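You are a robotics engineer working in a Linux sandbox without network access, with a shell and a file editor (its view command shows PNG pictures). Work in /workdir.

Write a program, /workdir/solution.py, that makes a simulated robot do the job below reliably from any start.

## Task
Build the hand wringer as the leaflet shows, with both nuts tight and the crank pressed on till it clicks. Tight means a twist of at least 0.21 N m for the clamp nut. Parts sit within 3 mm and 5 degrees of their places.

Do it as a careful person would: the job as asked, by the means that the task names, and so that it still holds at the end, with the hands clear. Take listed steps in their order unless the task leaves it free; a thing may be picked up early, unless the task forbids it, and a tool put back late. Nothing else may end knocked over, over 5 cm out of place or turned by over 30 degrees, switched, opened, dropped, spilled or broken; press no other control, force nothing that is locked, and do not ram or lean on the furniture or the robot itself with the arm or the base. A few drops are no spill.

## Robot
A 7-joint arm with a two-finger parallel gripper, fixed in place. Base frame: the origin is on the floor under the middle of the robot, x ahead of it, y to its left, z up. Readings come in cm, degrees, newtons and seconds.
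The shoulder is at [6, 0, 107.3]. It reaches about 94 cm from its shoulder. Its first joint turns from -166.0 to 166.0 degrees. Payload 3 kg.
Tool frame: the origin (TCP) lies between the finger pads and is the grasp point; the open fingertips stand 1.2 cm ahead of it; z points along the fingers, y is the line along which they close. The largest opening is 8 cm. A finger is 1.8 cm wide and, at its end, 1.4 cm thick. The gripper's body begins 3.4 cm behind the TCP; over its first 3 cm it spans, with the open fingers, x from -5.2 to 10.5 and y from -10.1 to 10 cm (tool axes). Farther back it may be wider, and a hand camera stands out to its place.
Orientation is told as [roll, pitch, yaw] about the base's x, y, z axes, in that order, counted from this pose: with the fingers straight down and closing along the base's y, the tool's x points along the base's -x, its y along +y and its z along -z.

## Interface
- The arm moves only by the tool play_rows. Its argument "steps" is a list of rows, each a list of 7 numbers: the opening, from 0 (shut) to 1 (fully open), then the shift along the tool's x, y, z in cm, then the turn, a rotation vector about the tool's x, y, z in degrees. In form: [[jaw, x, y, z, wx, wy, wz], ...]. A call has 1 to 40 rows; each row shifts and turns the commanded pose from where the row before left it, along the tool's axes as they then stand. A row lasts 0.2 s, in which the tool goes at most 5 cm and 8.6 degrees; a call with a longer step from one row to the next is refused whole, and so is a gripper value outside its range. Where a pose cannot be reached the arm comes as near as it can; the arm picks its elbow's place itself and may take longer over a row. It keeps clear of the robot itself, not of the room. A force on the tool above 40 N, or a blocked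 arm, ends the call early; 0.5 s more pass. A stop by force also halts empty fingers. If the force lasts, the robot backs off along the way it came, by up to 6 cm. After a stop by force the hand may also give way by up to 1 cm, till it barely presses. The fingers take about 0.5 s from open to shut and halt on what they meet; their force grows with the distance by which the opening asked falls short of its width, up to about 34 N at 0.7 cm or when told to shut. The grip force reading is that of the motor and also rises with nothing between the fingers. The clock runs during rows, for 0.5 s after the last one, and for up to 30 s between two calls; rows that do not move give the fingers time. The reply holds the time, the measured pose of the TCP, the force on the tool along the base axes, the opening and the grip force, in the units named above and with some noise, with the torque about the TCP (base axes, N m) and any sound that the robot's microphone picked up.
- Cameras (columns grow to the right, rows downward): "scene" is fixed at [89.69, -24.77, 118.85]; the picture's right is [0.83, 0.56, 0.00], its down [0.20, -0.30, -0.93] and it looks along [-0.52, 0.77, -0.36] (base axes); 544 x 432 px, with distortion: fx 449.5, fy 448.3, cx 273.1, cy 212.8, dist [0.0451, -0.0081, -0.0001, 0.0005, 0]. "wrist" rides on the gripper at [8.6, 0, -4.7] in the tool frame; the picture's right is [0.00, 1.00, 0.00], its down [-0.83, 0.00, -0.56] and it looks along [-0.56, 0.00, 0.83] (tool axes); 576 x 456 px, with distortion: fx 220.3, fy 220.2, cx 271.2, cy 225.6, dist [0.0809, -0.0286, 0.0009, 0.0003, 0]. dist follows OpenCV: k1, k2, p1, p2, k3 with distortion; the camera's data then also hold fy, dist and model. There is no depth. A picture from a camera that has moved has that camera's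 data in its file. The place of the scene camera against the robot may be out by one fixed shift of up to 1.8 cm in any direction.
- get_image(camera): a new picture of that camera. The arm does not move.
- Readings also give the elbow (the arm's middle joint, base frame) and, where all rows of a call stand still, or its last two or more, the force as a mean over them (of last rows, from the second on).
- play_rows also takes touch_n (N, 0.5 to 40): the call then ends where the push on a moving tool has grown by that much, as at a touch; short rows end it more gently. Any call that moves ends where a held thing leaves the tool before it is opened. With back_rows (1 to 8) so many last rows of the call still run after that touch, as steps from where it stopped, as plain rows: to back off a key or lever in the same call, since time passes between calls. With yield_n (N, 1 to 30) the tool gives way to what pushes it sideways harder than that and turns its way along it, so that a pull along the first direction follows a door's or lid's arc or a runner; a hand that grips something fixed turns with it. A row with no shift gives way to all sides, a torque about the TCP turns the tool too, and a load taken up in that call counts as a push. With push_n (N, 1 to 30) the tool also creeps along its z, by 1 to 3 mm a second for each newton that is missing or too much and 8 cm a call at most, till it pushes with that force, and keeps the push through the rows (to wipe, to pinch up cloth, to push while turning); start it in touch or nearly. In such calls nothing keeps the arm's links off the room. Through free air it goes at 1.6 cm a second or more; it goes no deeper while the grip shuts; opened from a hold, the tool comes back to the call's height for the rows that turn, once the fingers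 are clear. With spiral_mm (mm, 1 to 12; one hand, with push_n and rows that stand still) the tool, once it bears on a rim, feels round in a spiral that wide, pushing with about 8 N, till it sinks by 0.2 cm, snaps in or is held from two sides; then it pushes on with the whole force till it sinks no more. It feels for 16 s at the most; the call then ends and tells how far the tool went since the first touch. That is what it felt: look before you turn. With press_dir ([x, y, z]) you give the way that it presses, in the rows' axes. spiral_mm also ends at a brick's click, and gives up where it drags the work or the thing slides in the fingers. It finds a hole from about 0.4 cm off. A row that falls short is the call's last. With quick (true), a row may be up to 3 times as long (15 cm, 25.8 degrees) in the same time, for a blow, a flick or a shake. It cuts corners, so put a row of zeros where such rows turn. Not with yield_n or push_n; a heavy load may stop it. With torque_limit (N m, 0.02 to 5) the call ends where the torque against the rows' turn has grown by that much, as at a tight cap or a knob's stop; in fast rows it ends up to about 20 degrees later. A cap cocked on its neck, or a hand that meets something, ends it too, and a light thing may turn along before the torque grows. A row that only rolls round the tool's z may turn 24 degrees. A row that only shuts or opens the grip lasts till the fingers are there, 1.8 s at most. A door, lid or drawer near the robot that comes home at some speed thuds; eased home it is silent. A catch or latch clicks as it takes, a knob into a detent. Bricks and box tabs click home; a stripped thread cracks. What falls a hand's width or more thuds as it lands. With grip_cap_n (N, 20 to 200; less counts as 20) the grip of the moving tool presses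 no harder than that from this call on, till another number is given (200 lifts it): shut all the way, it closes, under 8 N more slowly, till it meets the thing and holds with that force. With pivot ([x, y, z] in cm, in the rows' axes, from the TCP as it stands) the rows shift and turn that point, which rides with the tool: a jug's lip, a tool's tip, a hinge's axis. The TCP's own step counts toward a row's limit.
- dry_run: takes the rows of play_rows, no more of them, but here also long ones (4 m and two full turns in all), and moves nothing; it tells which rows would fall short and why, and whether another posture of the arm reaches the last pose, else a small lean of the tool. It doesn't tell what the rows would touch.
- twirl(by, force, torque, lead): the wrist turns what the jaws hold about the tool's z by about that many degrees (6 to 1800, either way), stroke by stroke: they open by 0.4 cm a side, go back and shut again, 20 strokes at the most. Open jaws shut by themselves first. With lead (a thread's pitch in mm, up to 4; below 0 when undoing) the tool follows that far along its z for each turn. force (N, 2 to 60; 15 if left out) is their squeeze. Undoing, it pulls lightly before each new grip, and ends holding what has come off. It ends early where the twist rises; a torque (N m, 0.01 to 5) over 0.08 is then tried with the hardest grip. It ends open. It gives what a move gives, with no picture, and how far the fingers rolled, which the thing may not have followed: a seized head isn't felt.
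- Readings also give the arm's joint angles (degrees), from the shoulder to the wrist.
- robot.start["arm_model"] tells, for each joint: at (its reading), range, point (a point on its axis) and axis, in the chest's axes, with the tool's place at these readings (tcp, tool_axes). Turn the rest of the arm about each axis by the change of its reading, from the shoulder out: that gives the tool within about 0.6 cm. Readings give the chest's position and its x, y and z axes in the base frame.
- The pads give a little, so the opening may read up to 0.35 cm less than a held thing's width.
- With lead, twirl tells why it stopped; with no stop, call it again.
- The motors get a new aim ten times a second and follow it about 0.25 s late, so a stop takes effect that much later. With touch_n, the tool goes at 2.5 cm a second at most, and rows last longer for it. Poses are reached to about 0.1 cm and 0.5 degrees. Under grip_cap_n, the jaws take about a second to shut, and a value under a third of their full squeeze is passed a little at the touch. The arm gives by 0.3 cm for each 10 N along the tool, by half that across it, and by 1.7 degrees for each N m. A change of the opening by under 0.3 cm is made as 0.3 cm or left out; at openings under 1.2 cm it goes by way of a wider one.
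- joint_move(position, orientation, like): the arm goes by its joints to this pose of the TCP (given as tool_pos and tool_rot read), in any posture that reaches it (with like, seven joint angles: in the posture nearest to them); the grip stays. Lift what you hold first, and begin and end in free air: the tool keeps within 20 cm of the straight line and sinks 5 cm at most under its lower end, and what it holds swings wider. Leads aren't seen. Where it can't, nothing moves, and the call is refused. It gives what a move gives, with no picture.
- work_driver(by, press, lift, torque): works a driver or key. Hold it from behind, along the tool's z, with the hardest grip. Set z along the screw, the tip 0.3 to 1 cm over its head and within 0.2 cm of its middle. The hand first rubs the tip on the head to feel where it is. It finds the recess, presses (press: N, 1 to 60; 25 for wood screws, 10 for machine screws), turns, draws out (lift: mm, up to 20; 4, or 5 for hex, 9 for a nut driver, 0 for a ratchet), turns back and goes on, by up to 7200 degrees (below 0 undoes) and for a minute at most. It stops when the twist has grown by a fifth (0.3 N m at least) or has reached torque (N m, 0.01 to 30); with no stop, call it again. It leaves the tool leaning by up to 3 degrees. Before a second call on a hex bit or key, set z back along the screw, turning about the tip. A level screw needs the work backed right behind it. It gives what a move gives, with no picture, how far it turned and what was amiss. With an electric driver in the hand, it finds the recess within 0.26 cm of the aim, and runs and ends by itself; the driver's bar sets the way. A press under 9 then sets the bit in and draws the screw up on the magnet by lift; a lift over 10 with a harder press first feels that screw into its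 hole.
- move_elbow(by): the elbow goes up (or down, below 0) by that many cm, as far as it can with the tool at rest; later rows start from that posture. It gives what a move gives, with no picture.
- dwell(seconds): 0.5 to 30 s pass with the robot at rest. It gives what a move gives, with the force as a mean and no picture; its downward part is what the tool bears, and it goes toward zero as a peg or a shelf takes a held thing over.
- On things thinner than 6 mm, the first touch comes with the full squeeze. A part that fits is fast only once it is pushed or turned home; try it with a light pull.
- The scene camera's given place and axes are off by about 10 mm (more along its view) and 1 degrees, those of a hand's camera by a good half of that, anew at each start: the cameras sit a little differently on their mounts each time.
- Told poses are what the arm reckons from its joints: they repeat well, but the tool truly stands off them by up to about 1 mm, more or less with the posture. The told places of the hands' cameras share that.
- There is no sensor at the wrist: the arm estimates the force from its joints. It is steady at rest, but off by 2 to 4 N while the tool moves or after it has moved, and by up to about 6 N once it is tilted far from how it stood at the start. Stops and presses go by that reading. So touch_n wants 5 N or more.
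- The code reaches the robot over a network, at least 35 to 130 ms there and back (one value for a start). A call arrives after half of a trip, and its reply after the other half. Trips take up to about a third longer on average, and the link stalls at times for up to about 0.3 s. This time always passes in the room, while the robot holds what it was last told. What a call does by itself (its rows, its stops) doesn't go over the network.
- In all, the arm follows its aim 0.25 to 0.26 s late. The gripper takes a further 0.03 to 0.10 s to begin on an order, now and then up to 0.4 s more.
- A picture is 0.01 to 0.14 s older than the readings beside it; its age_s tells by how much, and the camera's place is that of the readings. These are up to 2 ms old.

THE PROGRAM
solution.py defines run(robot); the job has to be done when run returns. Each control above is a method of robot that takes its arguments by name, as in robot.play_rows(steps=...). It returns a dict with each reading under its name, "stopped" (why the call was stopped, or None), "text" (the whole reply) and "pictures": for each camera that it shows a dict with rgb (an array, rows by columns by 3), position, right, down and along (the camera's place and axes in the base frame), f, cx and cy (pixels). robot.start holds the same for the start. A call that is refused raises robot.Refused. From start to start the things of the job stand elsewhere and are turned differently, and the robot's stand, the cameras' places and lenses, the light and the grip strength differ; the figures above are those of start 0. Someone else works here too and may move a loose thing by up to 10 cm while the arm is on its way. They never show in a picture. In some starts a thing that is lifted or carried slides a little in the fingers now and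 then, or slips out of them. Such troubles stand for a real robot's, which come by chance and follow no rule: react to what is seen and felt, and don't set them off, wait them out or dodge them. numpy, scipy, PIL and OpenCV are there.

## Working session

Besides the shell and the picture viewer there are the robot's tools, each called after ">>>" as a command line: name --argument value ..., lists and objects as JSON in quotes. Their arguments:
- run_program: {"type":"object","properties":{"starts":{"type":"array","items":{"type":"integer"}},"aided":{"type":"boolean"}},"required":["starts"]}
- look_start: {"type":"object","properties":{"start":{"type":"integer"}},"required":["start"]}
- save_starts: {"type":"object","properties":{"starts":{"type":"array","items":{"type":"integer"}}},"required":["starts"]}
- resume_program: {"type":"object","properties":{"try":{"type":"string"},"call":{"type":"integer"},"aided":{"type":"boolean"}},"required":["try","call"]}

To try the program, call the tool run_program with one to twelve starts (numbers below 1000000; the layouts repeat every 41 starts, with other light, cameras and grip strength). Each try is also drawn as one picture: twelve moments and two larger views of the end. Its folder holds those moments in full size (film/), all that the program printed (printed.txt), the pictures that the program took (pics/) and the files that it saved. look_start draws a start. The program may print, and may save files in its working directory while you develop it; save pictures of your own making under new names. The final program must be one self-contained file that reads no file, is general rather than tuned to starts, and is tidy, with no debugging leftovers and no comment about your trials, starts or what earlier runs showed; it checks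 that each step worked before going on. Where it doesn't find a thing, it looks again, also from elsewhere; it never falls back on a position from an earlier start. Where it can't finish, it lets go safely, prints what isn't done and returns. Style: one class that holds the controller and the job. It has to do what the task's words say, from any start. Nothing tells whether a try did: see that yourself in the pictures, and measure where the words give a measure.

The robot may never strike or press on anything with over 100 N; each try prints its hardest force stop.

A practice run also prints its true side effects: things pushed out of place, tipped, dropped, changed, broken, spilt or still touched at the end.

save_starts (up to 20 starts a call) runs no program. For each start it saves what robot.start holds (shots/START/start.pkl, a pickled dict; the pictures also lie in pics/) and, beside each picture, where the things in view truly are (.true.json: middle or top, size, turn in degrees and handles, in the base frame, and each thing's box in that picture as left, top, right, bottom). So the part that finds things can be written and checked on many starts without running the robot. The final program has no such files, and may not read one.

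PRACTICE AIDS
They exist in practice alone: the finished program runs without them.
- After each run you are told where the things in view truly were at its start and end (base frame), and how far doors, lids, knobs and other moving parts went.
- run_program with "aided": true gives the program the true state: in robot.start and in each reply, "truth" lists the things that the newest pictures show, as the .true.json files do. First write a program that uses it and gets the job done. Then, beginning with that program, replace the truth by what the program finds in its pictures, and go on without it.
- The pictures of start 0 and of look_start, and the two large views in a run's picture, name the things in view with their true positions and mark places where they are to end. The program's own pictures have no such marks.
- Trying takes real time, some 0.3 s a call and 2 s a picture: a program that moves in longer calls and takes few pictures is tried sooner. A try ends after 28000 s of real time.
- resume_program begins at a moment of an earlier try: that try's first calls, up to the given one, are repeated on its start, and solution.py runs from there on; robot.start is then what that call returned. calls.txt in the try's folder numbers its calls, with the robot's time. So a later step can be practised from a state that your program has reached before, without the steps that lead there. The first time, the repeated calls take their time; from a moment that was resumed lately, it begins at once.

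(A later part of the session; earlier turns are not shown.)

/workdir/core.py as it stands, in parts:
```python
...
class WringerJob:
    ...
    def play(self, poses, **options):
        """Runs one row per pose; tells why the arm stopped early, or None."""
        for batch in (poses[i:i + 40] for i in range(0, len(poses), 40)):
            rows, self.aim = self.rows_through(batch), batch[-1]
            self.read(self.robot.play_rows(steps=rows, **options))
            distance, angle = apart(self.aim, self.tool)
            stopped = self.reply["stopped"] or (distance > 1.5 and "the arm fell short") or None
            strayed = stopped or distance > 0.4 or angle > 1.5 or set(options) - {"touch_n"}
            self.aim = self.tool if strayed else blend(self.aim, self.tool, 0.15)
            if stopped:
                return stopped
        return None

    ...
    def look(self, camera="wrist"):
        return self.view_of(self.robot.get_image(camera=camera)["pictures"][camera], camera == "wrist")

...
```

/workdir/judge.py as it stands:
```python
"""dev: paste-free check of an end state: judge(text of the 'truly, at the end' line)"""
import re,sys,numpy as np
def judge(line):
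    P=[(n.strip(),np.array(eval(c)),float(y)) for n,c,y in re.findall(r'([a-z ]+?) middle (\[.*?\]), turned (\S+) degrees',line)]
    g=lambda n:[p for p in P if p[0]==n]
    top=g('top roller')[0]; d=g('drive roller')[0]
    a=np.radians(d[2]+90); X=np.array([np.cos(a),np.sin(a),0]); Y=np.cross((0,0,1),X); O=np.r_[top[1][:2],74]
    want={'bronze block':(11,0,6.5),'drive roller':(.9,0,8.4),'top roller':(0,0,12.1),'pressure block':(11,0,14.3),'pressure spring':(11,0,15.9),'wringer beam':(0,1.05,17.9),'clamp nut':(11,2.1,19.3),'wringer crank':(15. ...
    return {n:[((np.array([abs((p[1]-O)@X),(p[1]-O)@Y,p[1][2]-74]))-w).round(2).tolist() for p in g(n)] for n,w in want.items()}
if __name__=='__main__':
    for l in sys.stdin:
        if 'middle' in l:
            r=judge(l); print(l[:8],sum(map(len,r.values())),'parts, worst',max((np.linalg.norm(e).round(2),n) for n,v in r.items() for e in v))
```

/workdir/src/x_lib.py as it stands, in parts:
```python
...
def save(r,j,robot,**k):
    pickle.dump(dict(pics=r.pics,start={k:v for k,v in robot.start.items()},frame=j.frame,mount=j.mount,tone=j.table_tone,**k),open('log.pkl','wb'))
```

View /workdir/runs/048_start236/film.png

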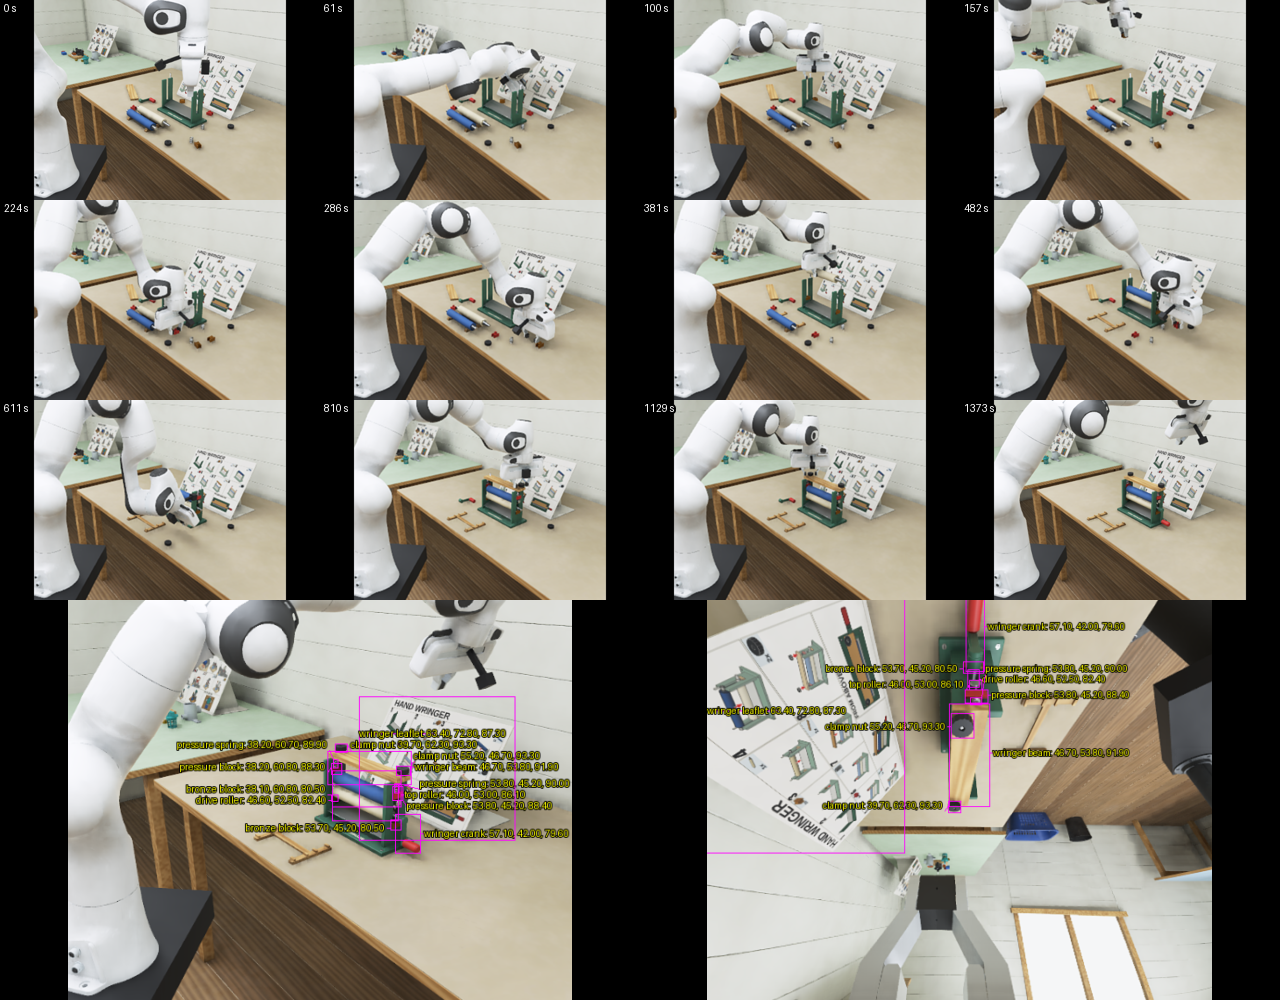

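View /workdir/runs/048_start252/film.png

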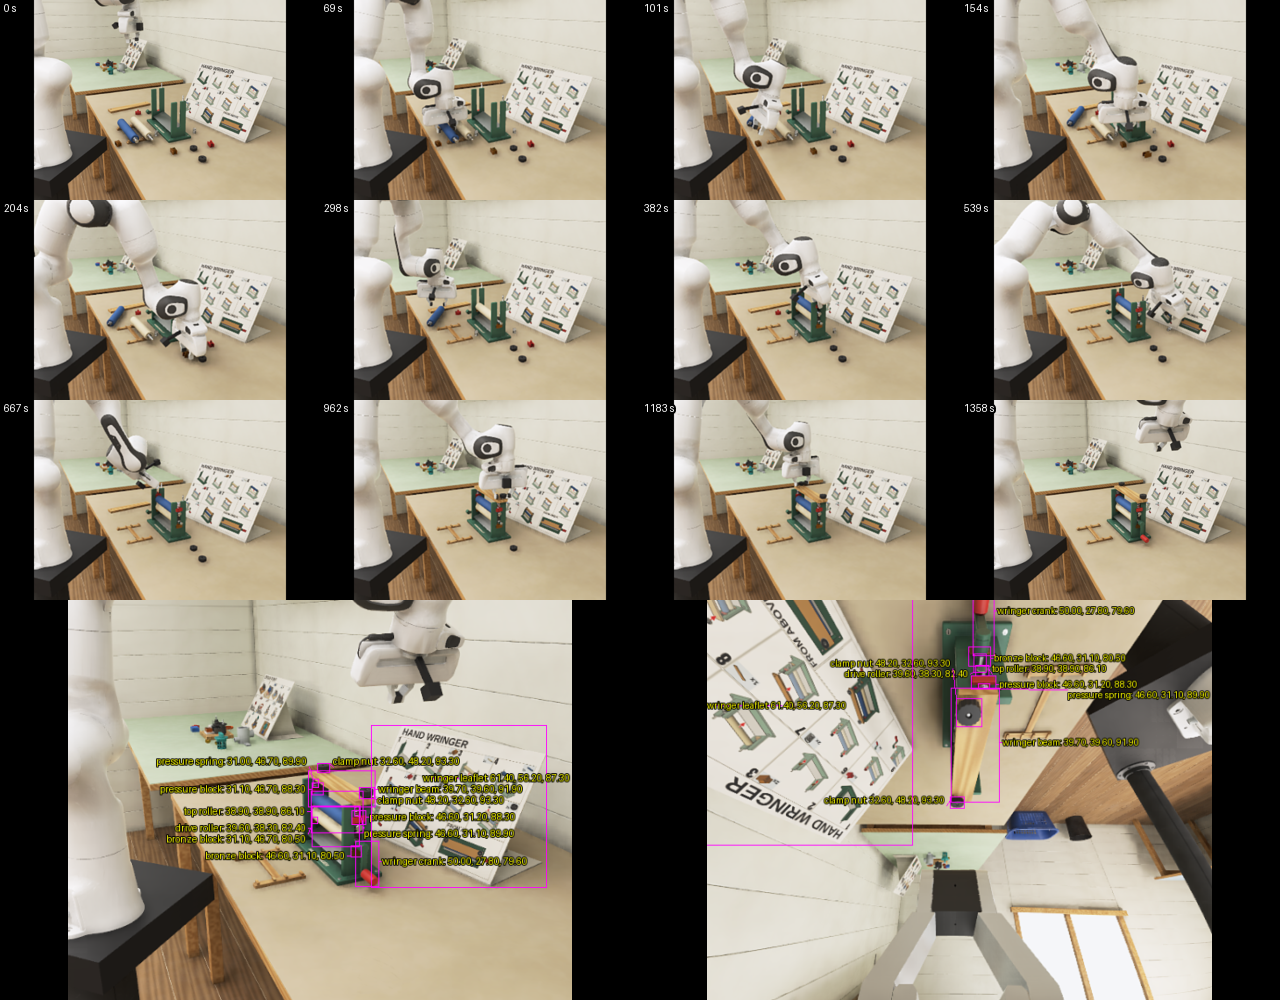

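View /tmp/s208.png

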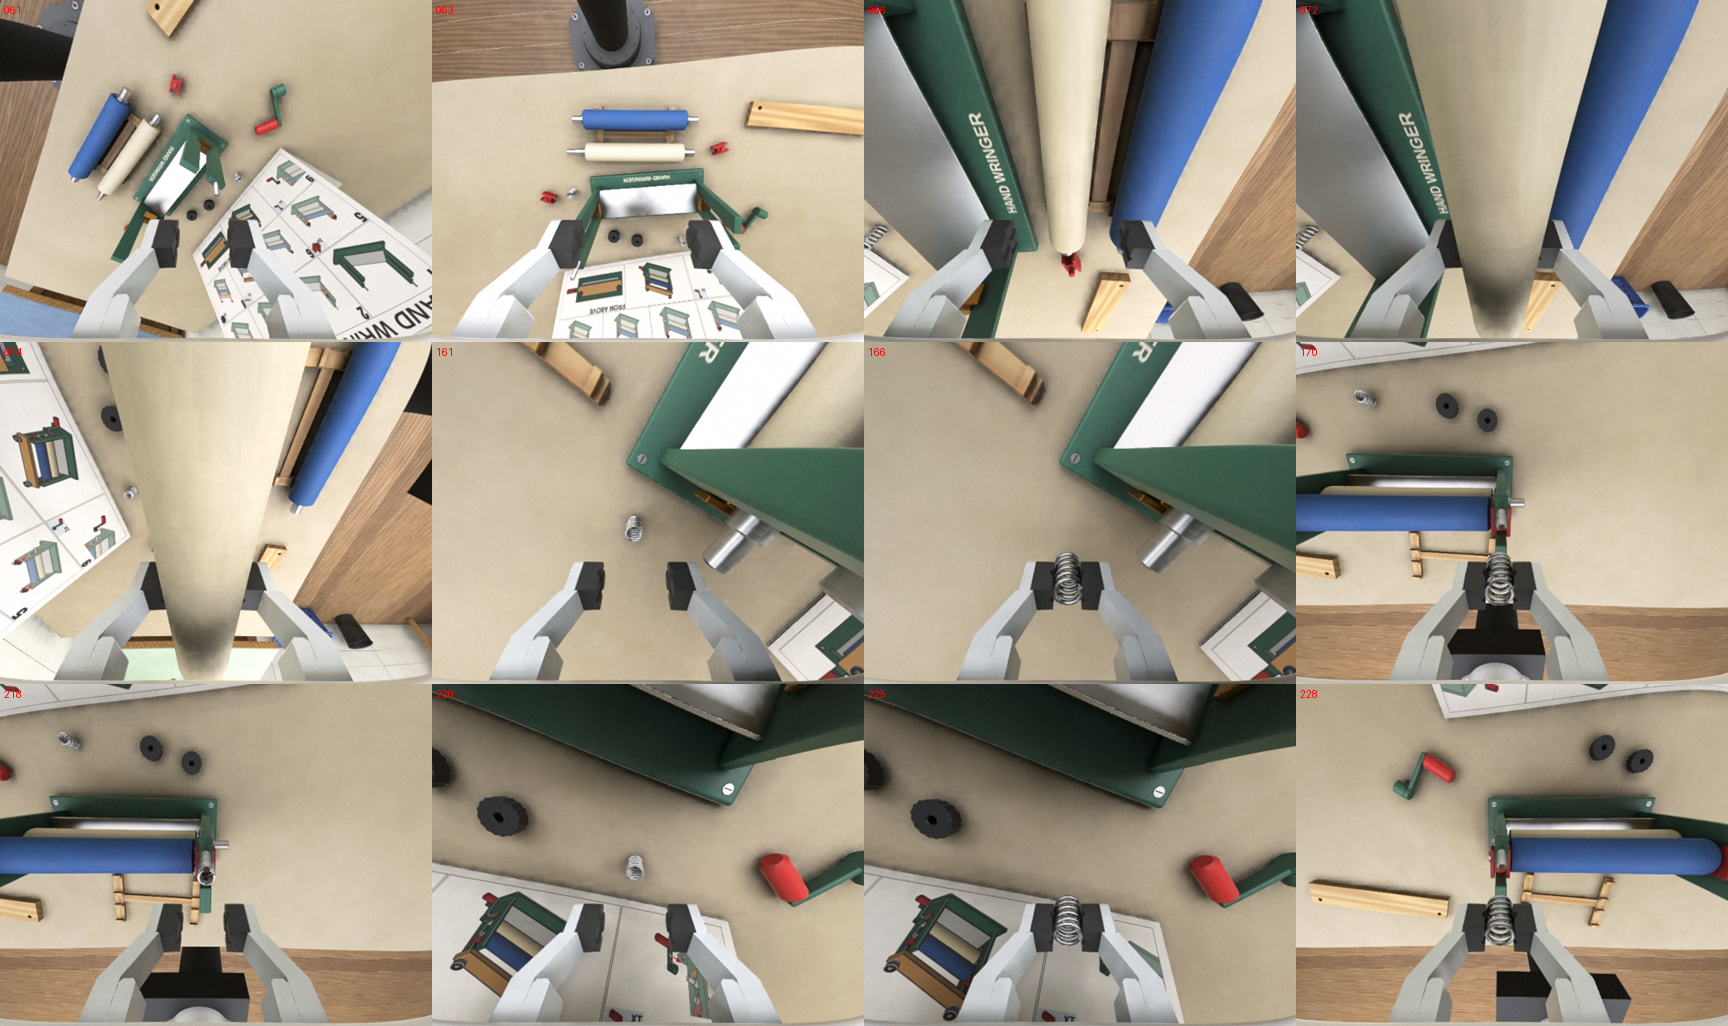

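>>> run_program --starts '[216,217,218,219,220,221]'

```text
start 216: the program ran to its end; ended at 1028 s after 304 calls; force stops 0; side effects: none; picture: runs/049_start216/film.png
truly, at the start (base frame, cm): drive roller middle [45.3, 27.1, 76.7], turned -176.0 degrees; top roller middle [38.8, 27.6, 76.7], turned -176.0 degrees; bronze block middle [42.6, 55.0, 75.1], turned -77.0 degrees; pressure block middle [52.4, 50.2, 75.4], turned 123.0 degrees; pressure spring middle [70.2, 7.7, 75.2], turned -88.0 degrees; bronze block middle [55.9, 12.7, 75.1], turned -31.0 degrees; pressure block middle [59.7, 18.8, 75.4], turned -13.0 degrees; pressure spring middle [68.5, 22.3, 75.2], turned 123.0 degrees; wringer beam middle [46.7, 67.8, 74.6], turned 170.0 degrees; clamp nut middle [66.9, 12.7, 74.8], turned -167.0 degrees; clamp nut middle [68.7, 28.0, 74.8], turned 41.0 degrees; wringer crank middle [65.7, 59.7, 75.0], turned -18.0 degrees
truly, at the end (base frame, cm): drive roller middle [60.1, 34.0, 82.4], turned 180.0 degrees; top roller middle [60.1, 35.1, 86.1], turned 0.0 degrees; bronze block middle [60.0, 46.0, 80.5], turned -90.0 degrees; pressure block middle [60.0, 46.0, 88.4], turned 90.0 degrees; pressure spring middle [60.0, 24.1, 89.9], turned 35.0 degrees; bronze block middle [60.0, 23.9, 80.5], turned -90.0 degrees; pressure block middle [60.0, 24.0, 88.3], turned 90.0 degrees; wringer beam middle [61.0, 35.0, 91.9], turned -90.0 degrees; clamp nut middle [62.1, 24.0, 93.3], turned 160.0 degrees; clamp nut middle [62.1, 46.0, 93.3], turned 63.0 degrees; wringer crank middle [60.1, 19.2, 79.6], turned 0.0 degrees
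The wringer is built.

start 217: the program ran to its end; ended at 1040 s after 318 calls; force stops 0; side effects: none; picture: runs/049_start217/film.png
truly, at the start (base frame, cm): drive roller middle [48.8, 4.0, 76.7], turned 174.0 degrees; top roller middle [42.5, 5.5, 76.7], turned 174.0 degrees; bronze block middle [41.7, 48.3, 75.1], turned 134.0 degrees; pressure block middle [48.9, 30.5, 75.4], turned 107.0 degrees; pressure spring middle [38.8, -13.3, 75.2], turned -87.0 degrees; bronze block middle [71.4, -20.6, 75.1], turned -157.0 degrees; pressure block middle [53.5, -19.4, 75.4], turned 2.0 degrees; pressure spring middle [42.7, -12.4, 75.2], turned -145.0 degrees; wringer beam middle [54.4, 40.8, 74.6], turned 7.0 degrees; clamp nut middle [59.3, -8.8, 74.8], turned -73.0 degrees; clamp nut middle [47.6, -14.9, 74.8], turned 141.0 degrees; wringer crank middle [68.9, 28.6, 75.0], turned 25.0 degrees; roller rest middle [45.5, 5.2, 74.7], turned -96.0 degrees
truly, at the end (base frame, cm): drive roller middle [60.0, 9.1, 82.4], turned 180.0 degrees; top roller middle [60.1, 9.9, 86.1], turned 0.0 degrees; bronze block middle [60.0, 21.0, 80.5], turned -90.0 degrees; pressure block middle [60.0, 20.9, 88.3], turned -90.0 degrees; pressure spring middle [60.0, -1.1, 89.9], turned 74.0 degrees; bronze block middle [60.0, -1.1, 80.5], turned 90.0 degrees; pressure block middle [60.0, -1.1, 88.3], turned 90.0 degrees; pressure spring middle [60.0, 20.9, 89.9], turned 7.0 degrees; wringer beam middle [60.9, 9.9, 91.9], turned -90.0 degrees; clamp nut middle [62.1, 21.0, 93.3], turned -111.0 degrees; clamp nut middle [62.1, -1.0, 93.3], turned 146.0 degrees; wringer crank middle [60.1, -5.7, 79.6], turned 0.0 degrees; wringer leaflet middle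 [88.7, 9.8, 87.3], turned -86.0 degrees
The wringer is built.

start 218: the program ran to its end; ended at 1132 s after 332 calls; force stops 0; side effects: none; picture: runs/049_start218/film.png
truly, at the start (base frame, cm): drive roller middle [40.9, -0.5, 76.7], turned -177.0 degrees; top roller middle [34.4, 0.0, 76.7], turned -177.0 degrees; bronze block middle [35.4, 26.8, 75.1], turned -140.0 degrees; pressure block middle [42.1, 45.4, 75.4], turned 47.0 degrees; pressure spring middle [32.9, -25.7, 75.2], turned 17.0 degrees; bronze block middle [47.0, -4.7, 75.1], turned 169.0 degrees; pressure block middle [43.6, -18.2, 75.4], turned -46.0 degrees; pressure spring middle [60.8, -14.9, 75.2], turned -147.0 degrees; wringer beam middle [64.6, 37.5, 74.6], turned -3.0 degrees; clamp nut middle [50.1, -16.6, 74.8], turned -89.0 degrees; clamp nut middle [58.5, -26.6, 74.8], turned 139.0 degrees; wringer crank middle [56.7, 27.2, 75.0], turned -4.0 degrees
truly, at the end (base frame, cm): drive roller middle [55.0, 4.1, 82.4], turned 180.0 degrees; top roller middle [55.1, 5.0, 86.1], turned 0.0 degrees; bronze block middle [55.0, -6.0, 80.5], turned 90.0 degrees; pressure block middle [55.0, 16.0, 88.3], turned -90.0 degrees; pressure spring middle [54.9, -6.0, 90.0], turned -162.0 degrees; bronze block middle [55.0, 16.0, 80.5], turned -90.0 degrees; pressure block middle [55.0, -6.0, 88.4], turned 90.0 degrees; pressure spring middle [54.9, 16.0, 89.9], turned -116.0 degrees; wringer beam middle [56.0, 5.0, 91.9], turned -90.0 degrees; clamp nut middle [57.1, 16.0, 93.3], turned -100.0 degrees; clamp nut middle [57.1, -6.0, 93.3], turned 128.0 degrees; wringer crank middle [55.1, -10.7, 79.6], turned 0.0 degrees; wringer leaflet middle [81.7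, -3.9, 87.3], turned -107.0 degrees
beam: something is in the way
beam: the part is not where it lay
The wringer is built.

start 219: the program ran to its end; ended at 1130 s after 323 calls; force stops 0; side effects: none; picture: runs/049_start219/film.png
truly, at the start (base frame, cm): drive roller middle [32.1, 49.3, 76.7], turned -134.0 degrees; top roller middle [27.0, 45.4, 76.7], turned -134.0 degrees; bronze block middle [24.8, 69.7, 75.1], turned -42.0 degrees; pressure block middle [22.1, 77.0, 75.4], turned -64.0 degrees; pressure spring middle [45.9, 67.3, 75.2], turned 141.0 degrees; bronze block middle [60.5, 24.3, 75.1], turned -151.0 degrees; pressure block middle [44.8, 37.0, 75.4], turned 48.0 degrees; pressure spring middle [43.1, 29.1, 75.2], turned -22.0 degrees; wringer beam middle [8.4, 78.1, 74.6], turned -32.0 degrees; clamp nut middle [71.6, 55.8, 74.8], turned -45.0 degrees; clamp nut middle [53.5, 40.1, 74.8], turned -132.0 degrees; wringer crank middle [32.6, 79.0, 75.0], turned 26.0 degrees; roller rest middle [29.1, 47.5, 74.7], turned -44.0 degrees
truly, at the end (base frame, cm): drive roller middle [39.6, 59.5, 82.4], turned -135.0 degrees; top roller middle [38.8, 60.1, 86.1], turned 45.0 degrees; bronze block middle [31.0, 67.9, 80.5], turned -45.0 degrees; pressure block middle [31.1, 67.9, 88.4], turned 135.0 degrees; pressure spring middle [31.0, 67.9, 90.0], turned 163.0 degrees; bronze block middle [46.7, 52.3, 80.5], turned 135.0 degrees; pressure block middle [46.6, 52.3, 88.3], turned 135.0 degrees; pressure spring middle [46.6, 52.3, 89.9], turned 120.0 degrees; wringer beam middle [39.6, 60.8, 91.9], turned -45.0 degrees; clamp nut middle [32.6, 69.4, 93.3], turned -75.0 degrees; clamp nut middle [48.2, 53.8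, 93.3], turned -140.0 degrees; wringer crank middle [50.1, 49.0, 79.6], turned -136.0 degrees
The wringer is built.

start 220: the program ran to its end; ended at 1213 s after 397 calls; force stops 0; side effects: none; picture: runs/049_start220/film.png
truly, at the start (base frame, cm): drive roller middle [27.0, 45.1, 76.7], turned -144.0 degrees; top roller middle [21.3, 42.0, 76.7], turned -144.0 degrees; bronze block middle [6.4, 57.6, 75.1], turned 3.0 degrees; pressure block middle [23.6, 80.3, 75.4], turned -74.0 degrees; pressure spring middle [51.7, 20.6, 75.2], turned 53.0 degrees; bronze block middle [49.3, 37.0, 75.1], turned 141.0 degrees; pressure block middle [64.6, 39.0, 75.4], turned -31.0 degrees; pressure spring middle [52.7, 58.6, 75.2], turned -5.0 degrees; wringer beam middle [6.7, 74.8, 74.6], turned 57.0 degrees; clamp nut middle [54.7, 27.3, 74.8], turned -126.0 degrees; clamp nut middle [46.5, 30.4, 74.8], turned -90.0 degrees; wringer crank middle [30.3, 71.7, 75.0], turned 25.0 degrees; roller rest middle [23.7, 43.8, 74.7], turned -54.0 degrees
truly, at the end (base frame, cm): drive roller middle [39.5, 52.5, 82.4], turned -135.0 degrees; top roller middle [38.9, 53.0, 86.1], turned 45.0 degrees; bronze block middle [31.0, 60.8, 80.5], turned 135.0 degrees; pressure block middle [31.1, 60.8, 88.3], turned -45.0 degrees; pressure spring middle [46.7, 45.2, 90.0], turned -157.0 degrees; bronze block middle [46.6, 45.3, 80.5], turned 135.0 degrees; pressure block middle [46.7, 45.2, 88.4], turned -45.0 degrees; pressure spring middle [31.1, 60.7, 89.9], turned 132.0 degrees; wringer beam middle [39.6, 53.8, 91.9], turned -45.0 degrees; clamp nut middle [48.1, 46.8, 93.3], turned -127.0 degrees; clamp nut middle [32.6, 62.3, 93.3],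 turned -119.0 degrees; wringer crank middle [49.9, 41.9, 79.6], turned -135.0 degrees
bronze block: the part is not where it lay
bronze block: something is in the way
The wringer is built.

start 221: the program ran to its end; ended at 1192 s after 354 calls; force stops 0; side effects: none; picture: runs/049_start221/film.png
truly, at the start (base frame, cm): drive roller middle [19.1, 49.4, 76.7], turned -128.0 degrees; top roller middle [14.5, 44.8, 76.7], turned -128.0 degrees; bronze block middle [9.5, 39.8, 75.1], turned -178.0 degrees; pressure block middle [41.0, 56.3, 75.4], turned 55.0 degrees; pressure spring middle [31.3, 32.2, 75.2], turned 54.0 degrees; bronze block middle [59.5, 22.1, 75.1], turned 152.0 degrees; pressure block middle [39.3, 27.8, 75.4], turned 169.0 degrees; pressure spring middle [47.6, 35.4, 75.2], turned -95.0 degrees; wringer beam middle [8.3, 73.0, 74.6], turned -122.0 degrees; clamp nut middle [41.6, 17.1, 74.8], turned -164.0 degrees; clamp nut middle [57.5, 30.7, 74.8], turned 148.0 degrees; wringer crank middle [21.5, 65.5, 75.0], turned 21.0 degrees
truly, at the end (base frame, cm): drive roller middle [36.0, 48.9, 82.4], turned -135.0 degrees; top roller middle [35.4, 49.4, 86.1], turned 45.0 degrees; bronze block middle [27.5, 57.3, 80.5], turned 135.0 degrees; pressure block middle [27.6, 57.2, 88.3], turned 135.0 degrees; pressure spring middle [27.6, 57.3, 89.9], turned 178.0 degrees; bronze block middle [43.1, 41.7, 80.5], turned -45.0 degrees; pressure block middle [43.2, 41.7, 88.4], turned -45.0 degrees; pressure spring middle [43.2, 41.6, 90.0], turned 152.0 degrees; wringer beam middle [36.0, 50.3, 91.9], turned -45.0 degrees; clamp nut middle [29.1, 58.8, 93.3], turned -176.0 degrees; clamp nut middle [44.6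, 43.2, 93.3], turned 145.0 degrees; wringer crank middle [46.5, 38.5, 79.6], turned 45.0 degrees; wringer leaflet middle [55.2, 68.0, 87.3], turned -46.0 degrees
The wringer is built.
```

```bash
cd /workdir; python3 - <<'EOF'
from PIL import Image,ImageDraw
import glob,os
fs=sorted(glob.glob('/workdir/runs/048_start236/pics/*_wrist.png'))[-29:]+['/workdir/runs/044_start208/pics/237_wrist.png']
W=Image.new('RGB',(6*320,5*253))
for i,f in enumerate(fs):
    im=Image.open(f).convert('RGB').resize((320,253)); ImageDraw.Draw(im).text((4,4),f.split('start')[1][:3]+' '+os.path.basename(f)[:3],fill=(255,0,0)); W.paste(im,(i%6*320,i//6*253))
W.save('/tmp/s236.png')
EOF
tail -85 runs/048_start236/calls.txt | tr '\n' ';' | sed 's/play_rows/p/g; s/get_image/IMG/g'
```

```text
333 1173.0 s p;334 1173.0 s IMG;335 1174.7 s p;336 1177.0 s p;337 1178.6 s p;338 1180.3 s p;339 1181.1 s p;340 1186.0 s p;341 1186.1 s IMG;342 1189.3 s p;343 1189.4 s IMG;344 1193.5 s p;345 1193.5 s IMG;346 1197.9 s p;347 1198.0 s IMG;348 1201.2 s p;349 1208.6 s joint_move;350 1211.5 s p;351 1211.6 s IMG;352 1225.0 s p;353 1225.1 s IMG;354 1230.9 s p;355 1231.0 s IMG;356 1232.6 s p;357 1234.8 s p;358 1236.1 s p;359 1238.1 s p;360 1238.1 s IMG;361 1240.5 s p;362 1245.7 s p;363 1245.7 s IMG;364 1249.1 s p;365 1249.2 s IMG;366 1253.3 s p;367 1253.4 s IMG;368 1257.0 s p;369 1257.0 s IMG;370 1262.8 s p;371 1262.9 s IMG;372 1267.4 s p;373 1267.5 s IMG;374 1273.3 s p;375 1273.3 s IMG;376 1275.1 s p;377 1277.5 s p;378 1278.8 s p;379 1280.6 s p;380 1280.6 s IMG;381 1283.2 s p;382 1289.8 s p;383 1289.8 s IMG;384 1293.0 s p;385 1293.1 s IMG;386 1297.4 s p;387 1297.5 s IMG;388 1301.1 s p;389 1301.2 s IMG;390 1304.2 s p;391 1309.3 s joint_move;392 1312.3 s p;393 1312.3 s IMG;394 1321.0 s p;395 1321.1 s IMG;396 1326.9 s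 p;397 1327.0 s IMG;398 1328.6 s p;399 1330.7 s p;400 1332.0 s p;401 1334.0 s p;402 1334.1 s IMG;403 1343.0 s p;404 1343.8 s p;405 1343.8 s IMG;406 1344.7 s p;407 1345.5 s p;408 1351.4 s p;409 1352.2 s p;410 1353.6 s p;411 1355.2 s p;412 1355.2 s IMG;413 1358.0 s p;414 1366.6 s p;415 1368.9 s p;416 1369.0 s IMG;417 1372.6 s p;
```

View /tmp/s236.png

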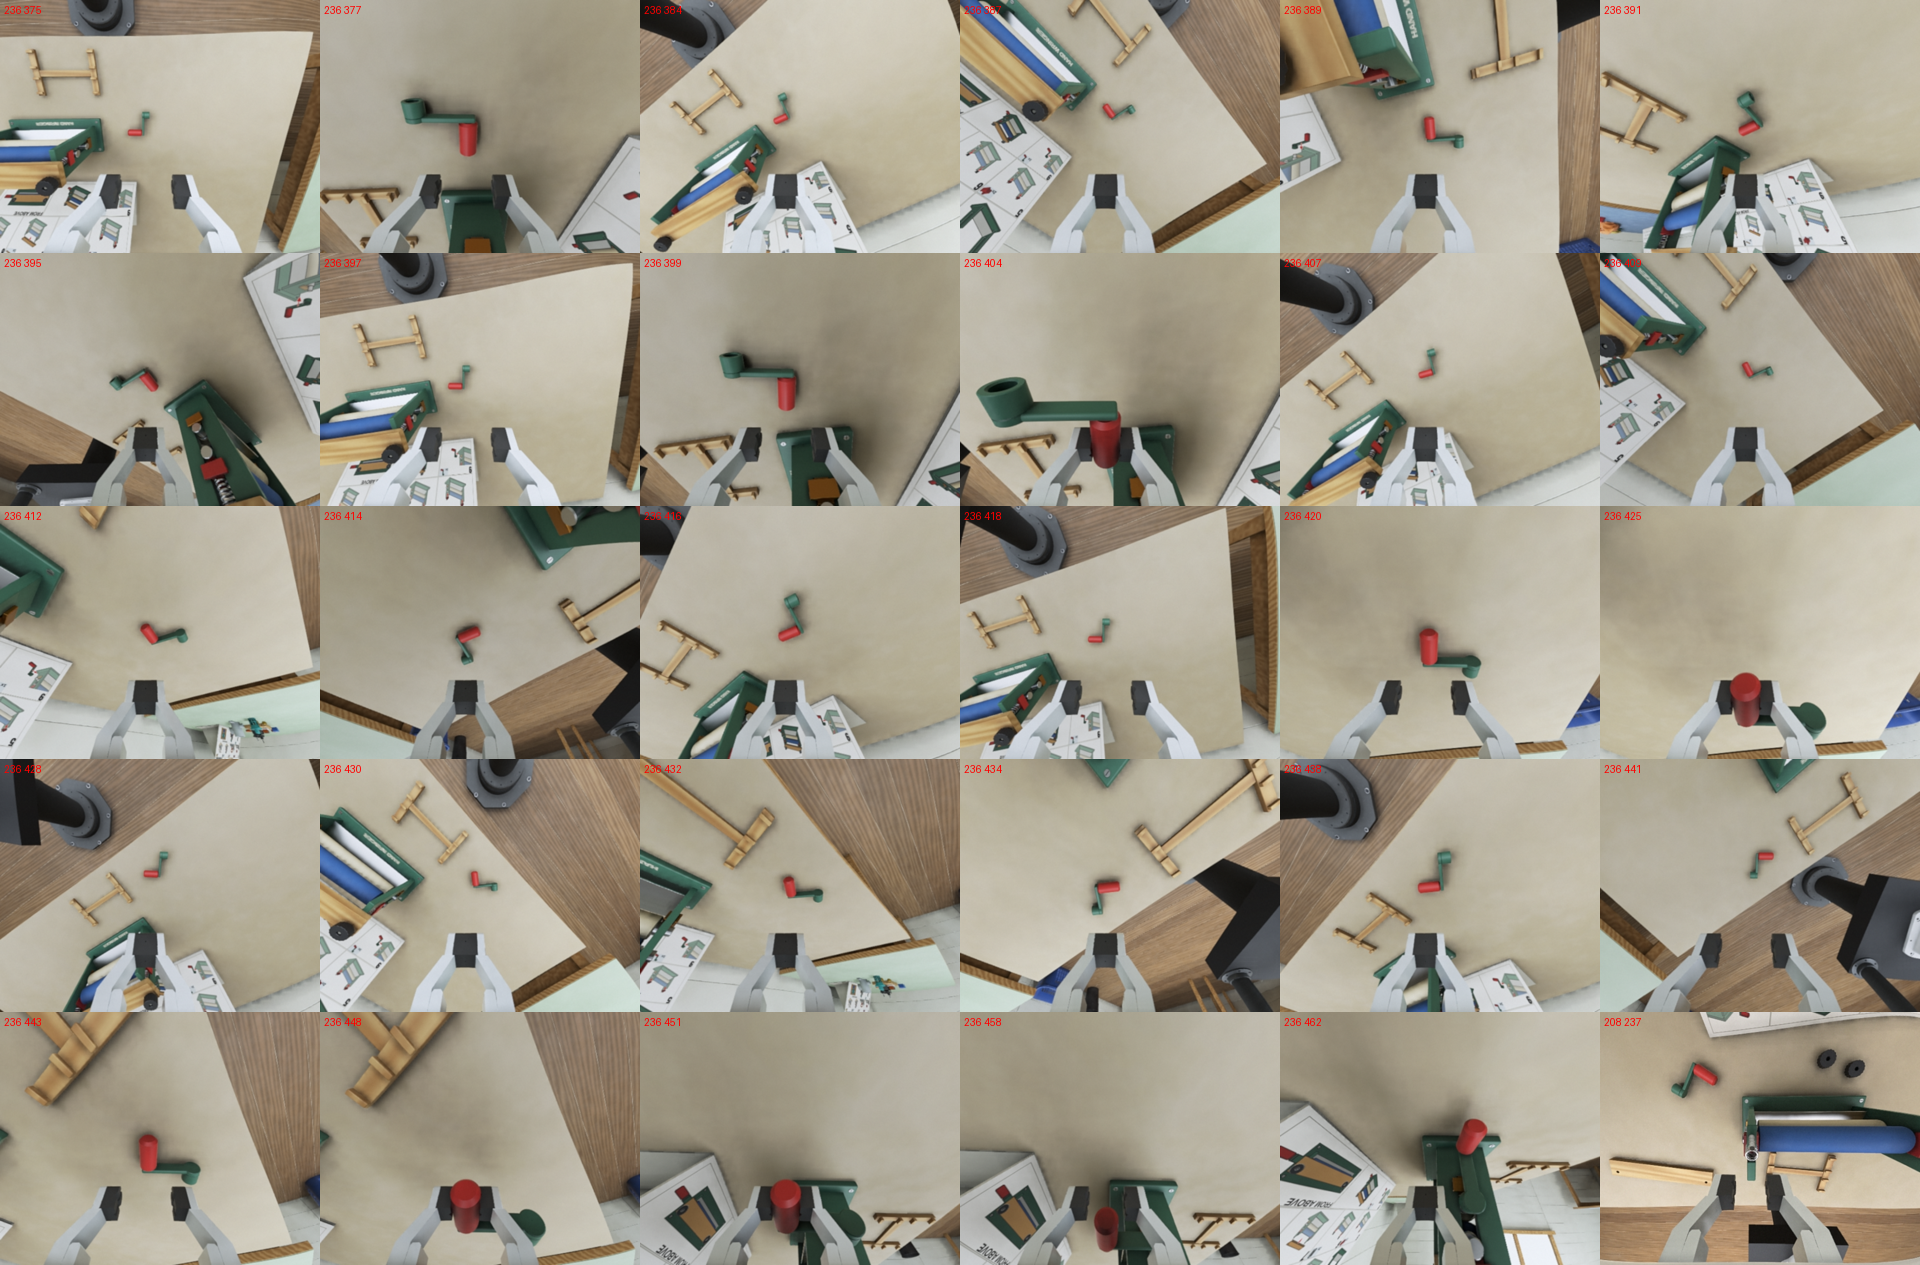

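View /workdir/runs/049_start216/film.png

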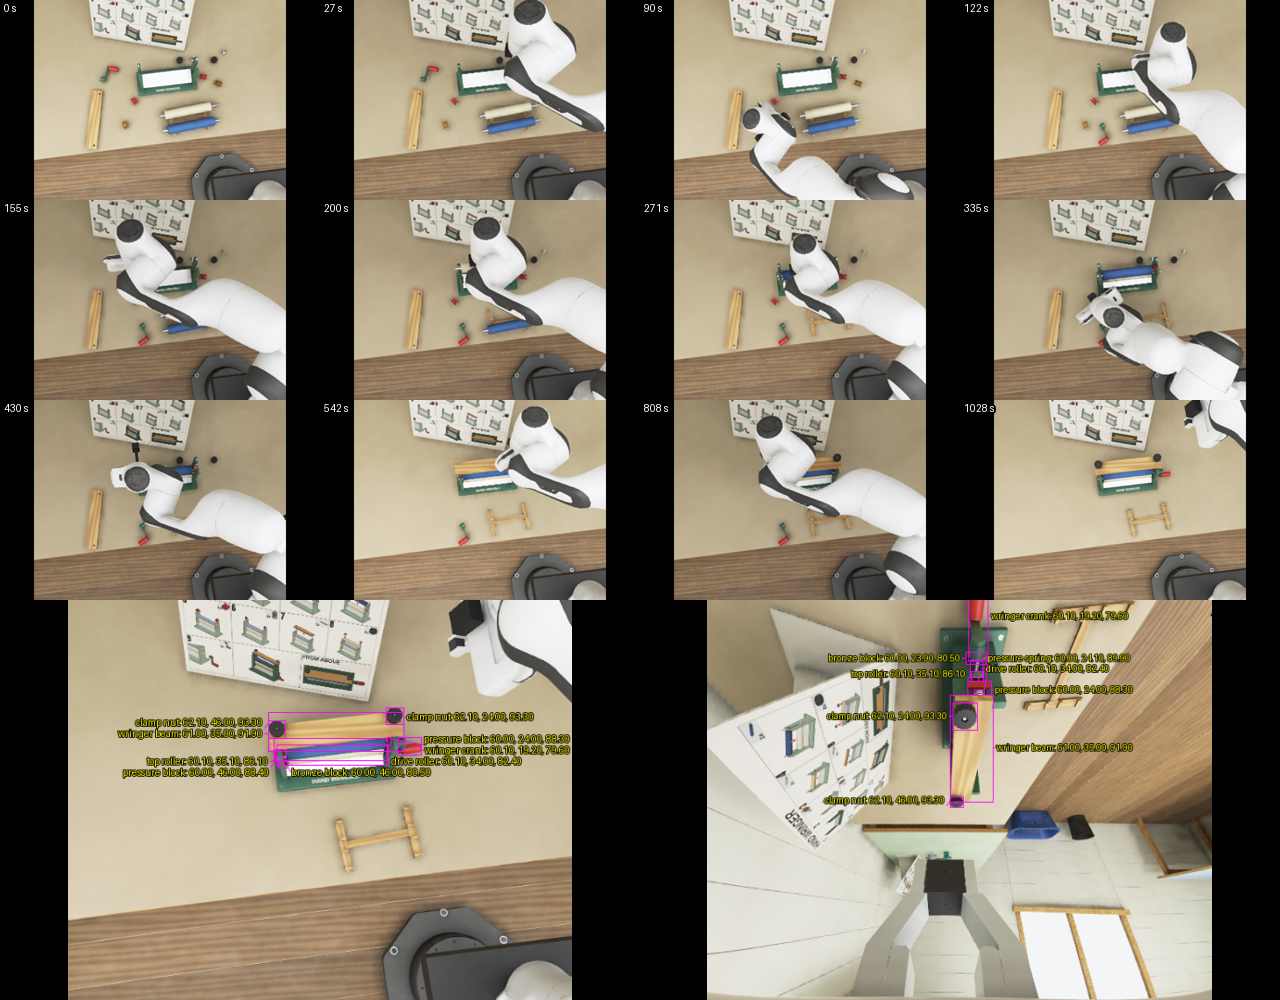

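```bash
cd /workdir; cat > /tmp/ends.txt <<'EOF'
252: drive roller middle [39.6, 38.3, 82.4], turned -135.0 degrees; top roller middle [38.9, 38.9, 86.1], turned 45.0 degrees; bronze block middle [31.1, 46.7, 80.5], turned 135.0 degrees; pressure block middle [31.1, 46.7, 88.3], turned -45.0 degrees; pressure spring middle [31.0, 46.7, 89.9], turned 63.0 degrees; bronze block middle [46.6, 31.1, 80.5], turned -45.0 degrees; pressure block middle [46.6, 31.2, 88.3], turned -45.0 degrees; pressure spring middle [46.6, 31.1, 89.9], turned 78.0 degrees; wringer beam middle [39.7, 39.6, 91.9], turned -45.0 degrees; clamp nut middle [32.6, 48.2, 93.3], turned -103.0 degrees; clamp nut middle [48.2, 32.6, 93.3], turned -60.0 degrees; wringer crank middle [50.0, 27.8, 79.6], turned 50.0 degrees
236: drive roller middle [46.6, 52.5, 82.4], turned -135.0 degrees; top roller middle [46.0, 53.0, 86.1], turned 45.0 degrees; bronze block middle [38.1, 60.8, 80.5], turned -45.0 degrees; pressure block middle [53.8, 45.2, 88.4], turned 135.0 degrees; pressure spring middle [53.8, 45.2, 90.0], turned -99.0 degrees; bronze block middle [53.7, 45.2, 80.5], turned -44.0 degrees; pressure block middle [38.2, 60.8, 88.3], turned 135.0 degrees; pressure spring middle [38.2, 60.7, 89.9], turned 152.0 degrees; wringer beam middle [46.7, 53.8, 91.9], turned -45.0 degrees; clamp nut middle [55.2, 46.7, 93.3], turned 28.0 degrees; clamp nut middle [39.7, 62.3, 93.3], turned 115.0 degrees; wringer crank middle [57.1, 42.0, 79.6], turned 45.0 degrees
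212: drive roller middle [36.0, 48.9, 82.4], turned -135.0 degrees; top roller middle [35.3, 49.6, 86.1], turned 45.0 degrees; bronze block middle [27.5, 57.3, 80.5], turned -45.0 degrees; pressure block middle [27.5, 57.3, 88.4], turned -45.0 degrees; pressure spring middle [43.1, 41.7, 90.0], turned -81.0 degrees; bronze block middle [43.1, 41.7, 80.5], turned 135.0 degrees; pressure block middle [43.1, 41.7, 88.4], turned 135.0 degrees; pressure spring middle [27.5, 57.3, 90.0], turned -83.0 degrees; wringer beam middle [36.1, 50.2, 91.9], turned -45.0 degrees; clamp nut middle [29.0, 58.8, 93.3], turned 5.0 degrees; clamp nut middle [44.6, 43.2, 93.3], turned 64.0 degrees; wringer crank middle [46.5, 38.5, 79.6], turned 45.0 degrees
213: drive roller middle [39.5, 45.4, 82.4], turned -135.0 degrees; top roller middle [38.9, 46.0, 86.1], turned 45.0 degrees; bronze block middle [31.0, 53.8, 80.5], turned -45.0 degrees; pressure block middle [31.1, 53.8, 88.3], turned -45.0 degrees; pressure spring middle [31.0, 53.7, 89.9], turned -11.0 degrees; bronze block middle [46.6, 38.2, 80.5], turned -45.0 degrees; pressure block middle [46.6, 38.2, 88.3], turned 135.0 degrees; pressure spring middle [46.6, 38.2, 89.9], turned 11.0 degrees; wringer beam middle [39.6, 46.6, 91.9], turned -45.0 degrees; clamp nut middle [32.6, 55.2, 93.3], turned 69.0 degrees; clamp nut middle [48.1, 39.7, 93.3], turned -165.0 degrees; wringer crank middle [50.0, 34.9, 79.6], turned 54.0 degrees
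214: drive roller middle [39.5, 52.5, 82.4], turned -135.0 degrees; top roller middle [38.8, 53.1, 86.1], turned 45.0 degrees; bronze block middle [31.0, 60.8, 80.5], turned 135.0 degrees; pressure block middle [31.1, 60.9, 88.4], turned 135.0 degrees; pressure spring middle [31.0, 60.9, 90.0], turned 12.0 degrees; bronze block middle [46.6, 45.3, 80.5], turned 135.0 degrees; pressure block middle [46.6, 45.3, 88.3], turned 135.0 degrees; pressure spring middle [46.6, 45.3, 89.9], turned -98.0 degrees; wringer beam middle [39.5, 53.8, 91.9], turned -45.0 degrees; clamp nut middle [32.6, 62.3, 93.3], turned -15.0 degrees; clamp nut middle [48.1, 46.8, 93.3], turned -51.0 degrees; wringer crank middle [50.0, 42.0, 79.6], turned -138.0 degrees
215: drive roller middle [43.0, 48.9, 82.4], turned -135.0 degrees; top roller middle [42.4, 49.4, 86.1], turned 45.0 degrees; bronze block middle [50.1, 41.7, 80.5], turned 136.0 degrees; pressure block middle [34.6, 57.3, 88.3], turned -45.0 degrees; pressure spring middle [50.3, 41.6, 89.9], turned -97.0 degrees; bronze block middle [34.6, 57.3, 80.5], turned 135.0 degrees; pressure block middle [50.2, 41.7, 88.3], turned -45.0 degrees; pressure spring middle [34.7, 57.2, 89.9], turned 4.0 degrees; wringer beam middle [43.1, 50.3, 91.9], turned -45.0 degrees; clamp nut middle [36.1, 58.8, 93.3], turned -58.0 degrees; clamp nut middle [51.7, 43.2, 93.3], turned -137.0 degrees; wringer crank middle [53.5, 38.5, 79.6], turned 52.0 degrees
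216: drive roller middle [60.1, 34.0, 82.4], turned 180.0 degrees; top roller middle [60.1, 35.1, 86.1], turned 0.0 degrees; bronze block middle [60.0, 46.0, 80.5], turned -90.0 degrees; pressure block middle [60.0, 46.0, 88.4], turned 90.0 degrees; pressure spring middle [60.0, 24.1, 89.9], turned 35.0 degrees; bronze block middle [60.0, 23.9, 80.5], turned -90.0 degrees; pressure block middle [60.0, 24.0, 88.3], turned 90.0 degrees; wringer beam middle [61.0, 35.0, 91.9], turned -90.0 degrees; clamp nut middle [62.1, 24.0, 93.3], turned 160.0 degrees; clamp nut middle [62.1, 46.0, 93.3], turned 63.0 degrees; wringer crank middle [60.1, 19.2, 79.6], turned 0.0 degrees
217: drive roller middle [60.0, 9.1, 82.4], turned 180.0 degrees; top roller middle [60.1, 9.9, 86.1], turned 0.0 degrees; bronze block middle [60.0, 21.0, 80.5], turned -90.0 degrees; pressure block middle [60.0, 20.9, 88.3], turned -90.0 degrees; pressure spring middle [60.0, -1.1, 89.9], turned 74.0 degrees; bronze block middle [60.0, -1.1, 80.5], turned 90.0 degrees; pressure block middle [60.0, -1.1, 88.3], turned 90.0 degrees; pressure spring middle [60.0, 20.9, 89.9], turned 7.0 degrees; wringer beam middle [60.9, 9.9, 91.9], turned -90.0 degrees; clamp nut middle [62.1, 21.0, 93.3], turned -111.0 degrees; clamp nut middle [62.1, -1.0, 93.3], turned 146.0 degrees; wringer crank middle [60.1, -5.7, 79.6], turned 0.0 degrees
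218: drive roller middle [55.0, 4.1, 82.4], turned 180.0 degrees; top roller middle [55.1, 5.0, 86.1], turned 0.0 degrees; bronze block middle [55.0, -6.0, 80.5], turned 90.0 degrees; pressure block middle [55.0, 16.0, 88.3], turned -90.0 degrees; pressure spring middle [54.9, -6.0, 90.0], turned -162.0 degrees; bronze block middle [55.0, 16.0, 80.5], turned -90.0 degrees; pressure block middle [55.0, -6.0, 88.4], turned 90.0 degrees; pressure spring middle [54.9, 16.0, 89.9], turned -116.0 degrees; wringer beam middle [56.0, 5.0, 91.9], turned -90.0 degrees; clamp nut middle [57.1, 16.0, 93.3], turned -100.0 degrees; clamp nut middle [57.1, -6.0, 93.3], turned 128.0 degrees; wringer crank middle [55.1, -10.7, 79.6], turned 0.0 degrees
219: drive roller middle [39.6, 59.5, 82.4], turned -135.0 degrees; top roller middle [38.8, 60.1, 86.1], turned 45.0 degrees; bronze block middle [31.0, 67.9, 80.5], turned -45.0 degrees; pressure block middle [31.1, 67.9, 88.4], turned 135.0 degrees; pressure spring middle [31.0, 67.9, 90.0], turned 163.0 degrees; bronze block middle [46.7, 52.3, 80.5], turned 135.0 degrees; pressure block middle [46.6, 52.3, 88.3], turned 135.0 degrees; pressure spring middle [46.6, 52.3, 89.9], turned 120.0 degrees; wringer beam middle [39.6, 60.8, 91.9], turned -45.0 degrees; clamp nut middle [32.6, 69.4, 93.3], turned -75.0 degrees; clamp nut middle [48.2, 53.8, 93.3], turned -140.0 degrees; wringer crank middle [50.1, 49.0, 79.6], turned -136.0 degrees
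220: drive roller middle [39.5, 52.5, 82.4], turned -135.0 degrees; top roller middle [38.9, 53.0, 86.1], turned 45.0 degrees; bronze block middle [31.0, 60.8, 80.5], turned 135.0 degrees; pressure block middle [31.1, 60.8, 88.3], turned -45.0 degrees; pressure spring middle [46.7, 45.2, 90.0], turned -157.0 degrees; bronze block middle [46.6, 45.3, 80.5], turned 135.0 degrees; pressure block middle [46.7, 45.2, 88.4], turned -45.0 degrees; pressure spring middle [31.1, 60.7, 89.9], turned 132.0 degrees; wringer beam middle [39.6, 53.8, 91.9], turned -45.0 degrees; clamp nut middle [48.1, 46.8, 93.3], turned -127.0 degrees; clamp nut middle [32.6, 62.3, 93.3], turned -119.0 degrees; wringer crank middle [49.9, 41.9, 79.6], turned -135.0 degrees
221: drive roller middle [36.0, 48.9, 82.4], turned -135.0 degrees; top roller middle [35.4, 49.4, 86.1], turned 45.0 degrees; bronze block middle [27.5, 57.3, 80.5], turned 135.0 degrees; pressure block middle [27.6, 57.2, 88.3], turned 135.0 degrees; pressure spring middle [27.6, 57.3, 89.9], turned 178.0 degrees; bronze block middle [43.1, 41.7, 80.5], turned -45.0 degrees; pressure block middle [43.2, 41.7, 88.4], turned -45.0 degrees; pressure spring middle [43.2, 41.6, 90.0], turned 152.0 degrees; wringer beam middle [36.0, 50.3, 91.9], turned -45.0 degrees; clamp nut middle [29.1, 58.8, 93.3], turned -176.0 degrees; clamp nut middle [44.6, 43.2, 93.3], turned 145.0 degrees; wringer crank middle [46.5, 38.5, 79.6], turned 45.0 degrees
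EOF
python3 judge.py < /tmp/ends.txt; ls runs/049_start216/pics | grep png | tr '\n' ' '
```

```text
252: dri 12 parts, worst (np.float64(0.12), 'pressure spring')
236: dri 12 parts, worst (np.float64(0.14), 'drive roller')
212: dri 12 parts, worst (np.float64(0.16), 'pressure spring')
213: dri 12 parts, worst (np.float64(0.15), 'wringer beam')
214: dri 12 parts, worst (np.float64(0.14), 'wringer crank')
215: dri 12 parts, worst (np.float64(0.17), 'wringer crank')
216: dri 11 parts, worst (np.float64(0.25), 'wringer crank')
217: dri 12 parts, worst (np.float64(0.25), 'wringer beam')
218: dri 12 parts, worst (np.float64(0.22), 'pressure spring')
219: dri 12 parts, worst (np.float64(0.24), 'wringer crank')
220: dri 12 parts, worst (np.float64(0.14), 'drive roller')
221: dri 12 parts, worst (np.float64(0.21), 'wringer beam')
000_scene.png 000_wrist.png 003_wrist.png 005_wrist.png 008_wrist.png 011_wrist.png 013_wrist.png 016_wrist.png 019_wrist.png 024_wrist.png 030_wrist.png 033_wrist.png 041_wrist.png 047_wrist.png 050_wrist.png 057_wrist.png 062_wrist.png 065_wrist.png 071_wrist.png 073_wrist.png 084_wrist.png 086_wrist.png 089_wrist.png 091_wrist.png 097_wrist.png 099_wrist.png 114_wrist.png 116_wrist.png 119_wrist.png 124_wrist.png 127_wrist.png 136_wrist.png 138_wrist.png 144_wrist.png 146_wrist.png 164_wrist.png 166_wrist.png 172_wrist.png 174_wrist.png 182_wrist.png 184_wrist.png 189_wrist.png 193_wrist.png 199_wrist.png 202_wrist.png 207_wrist.png 209_wrist.png 216_wrist.png 218_wrist.png 220_wrist.png 225_wrist.png 230_wrist.png 243_wrist.png 247_wrist.png 252_wrist.png 255_wrist.png 275_wrist.png 279_wrist.png 284_wrist.png 286_wrist.png 288_wrist.png 297_wrist.png 302_wrist.png 304_wrist.png 321_wrist.png 323_wrist.png 325_wrist.png 327_wrist.png 332_wrist.png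 337_wrist.png 344_wrist.png 349_wrist.png 
```

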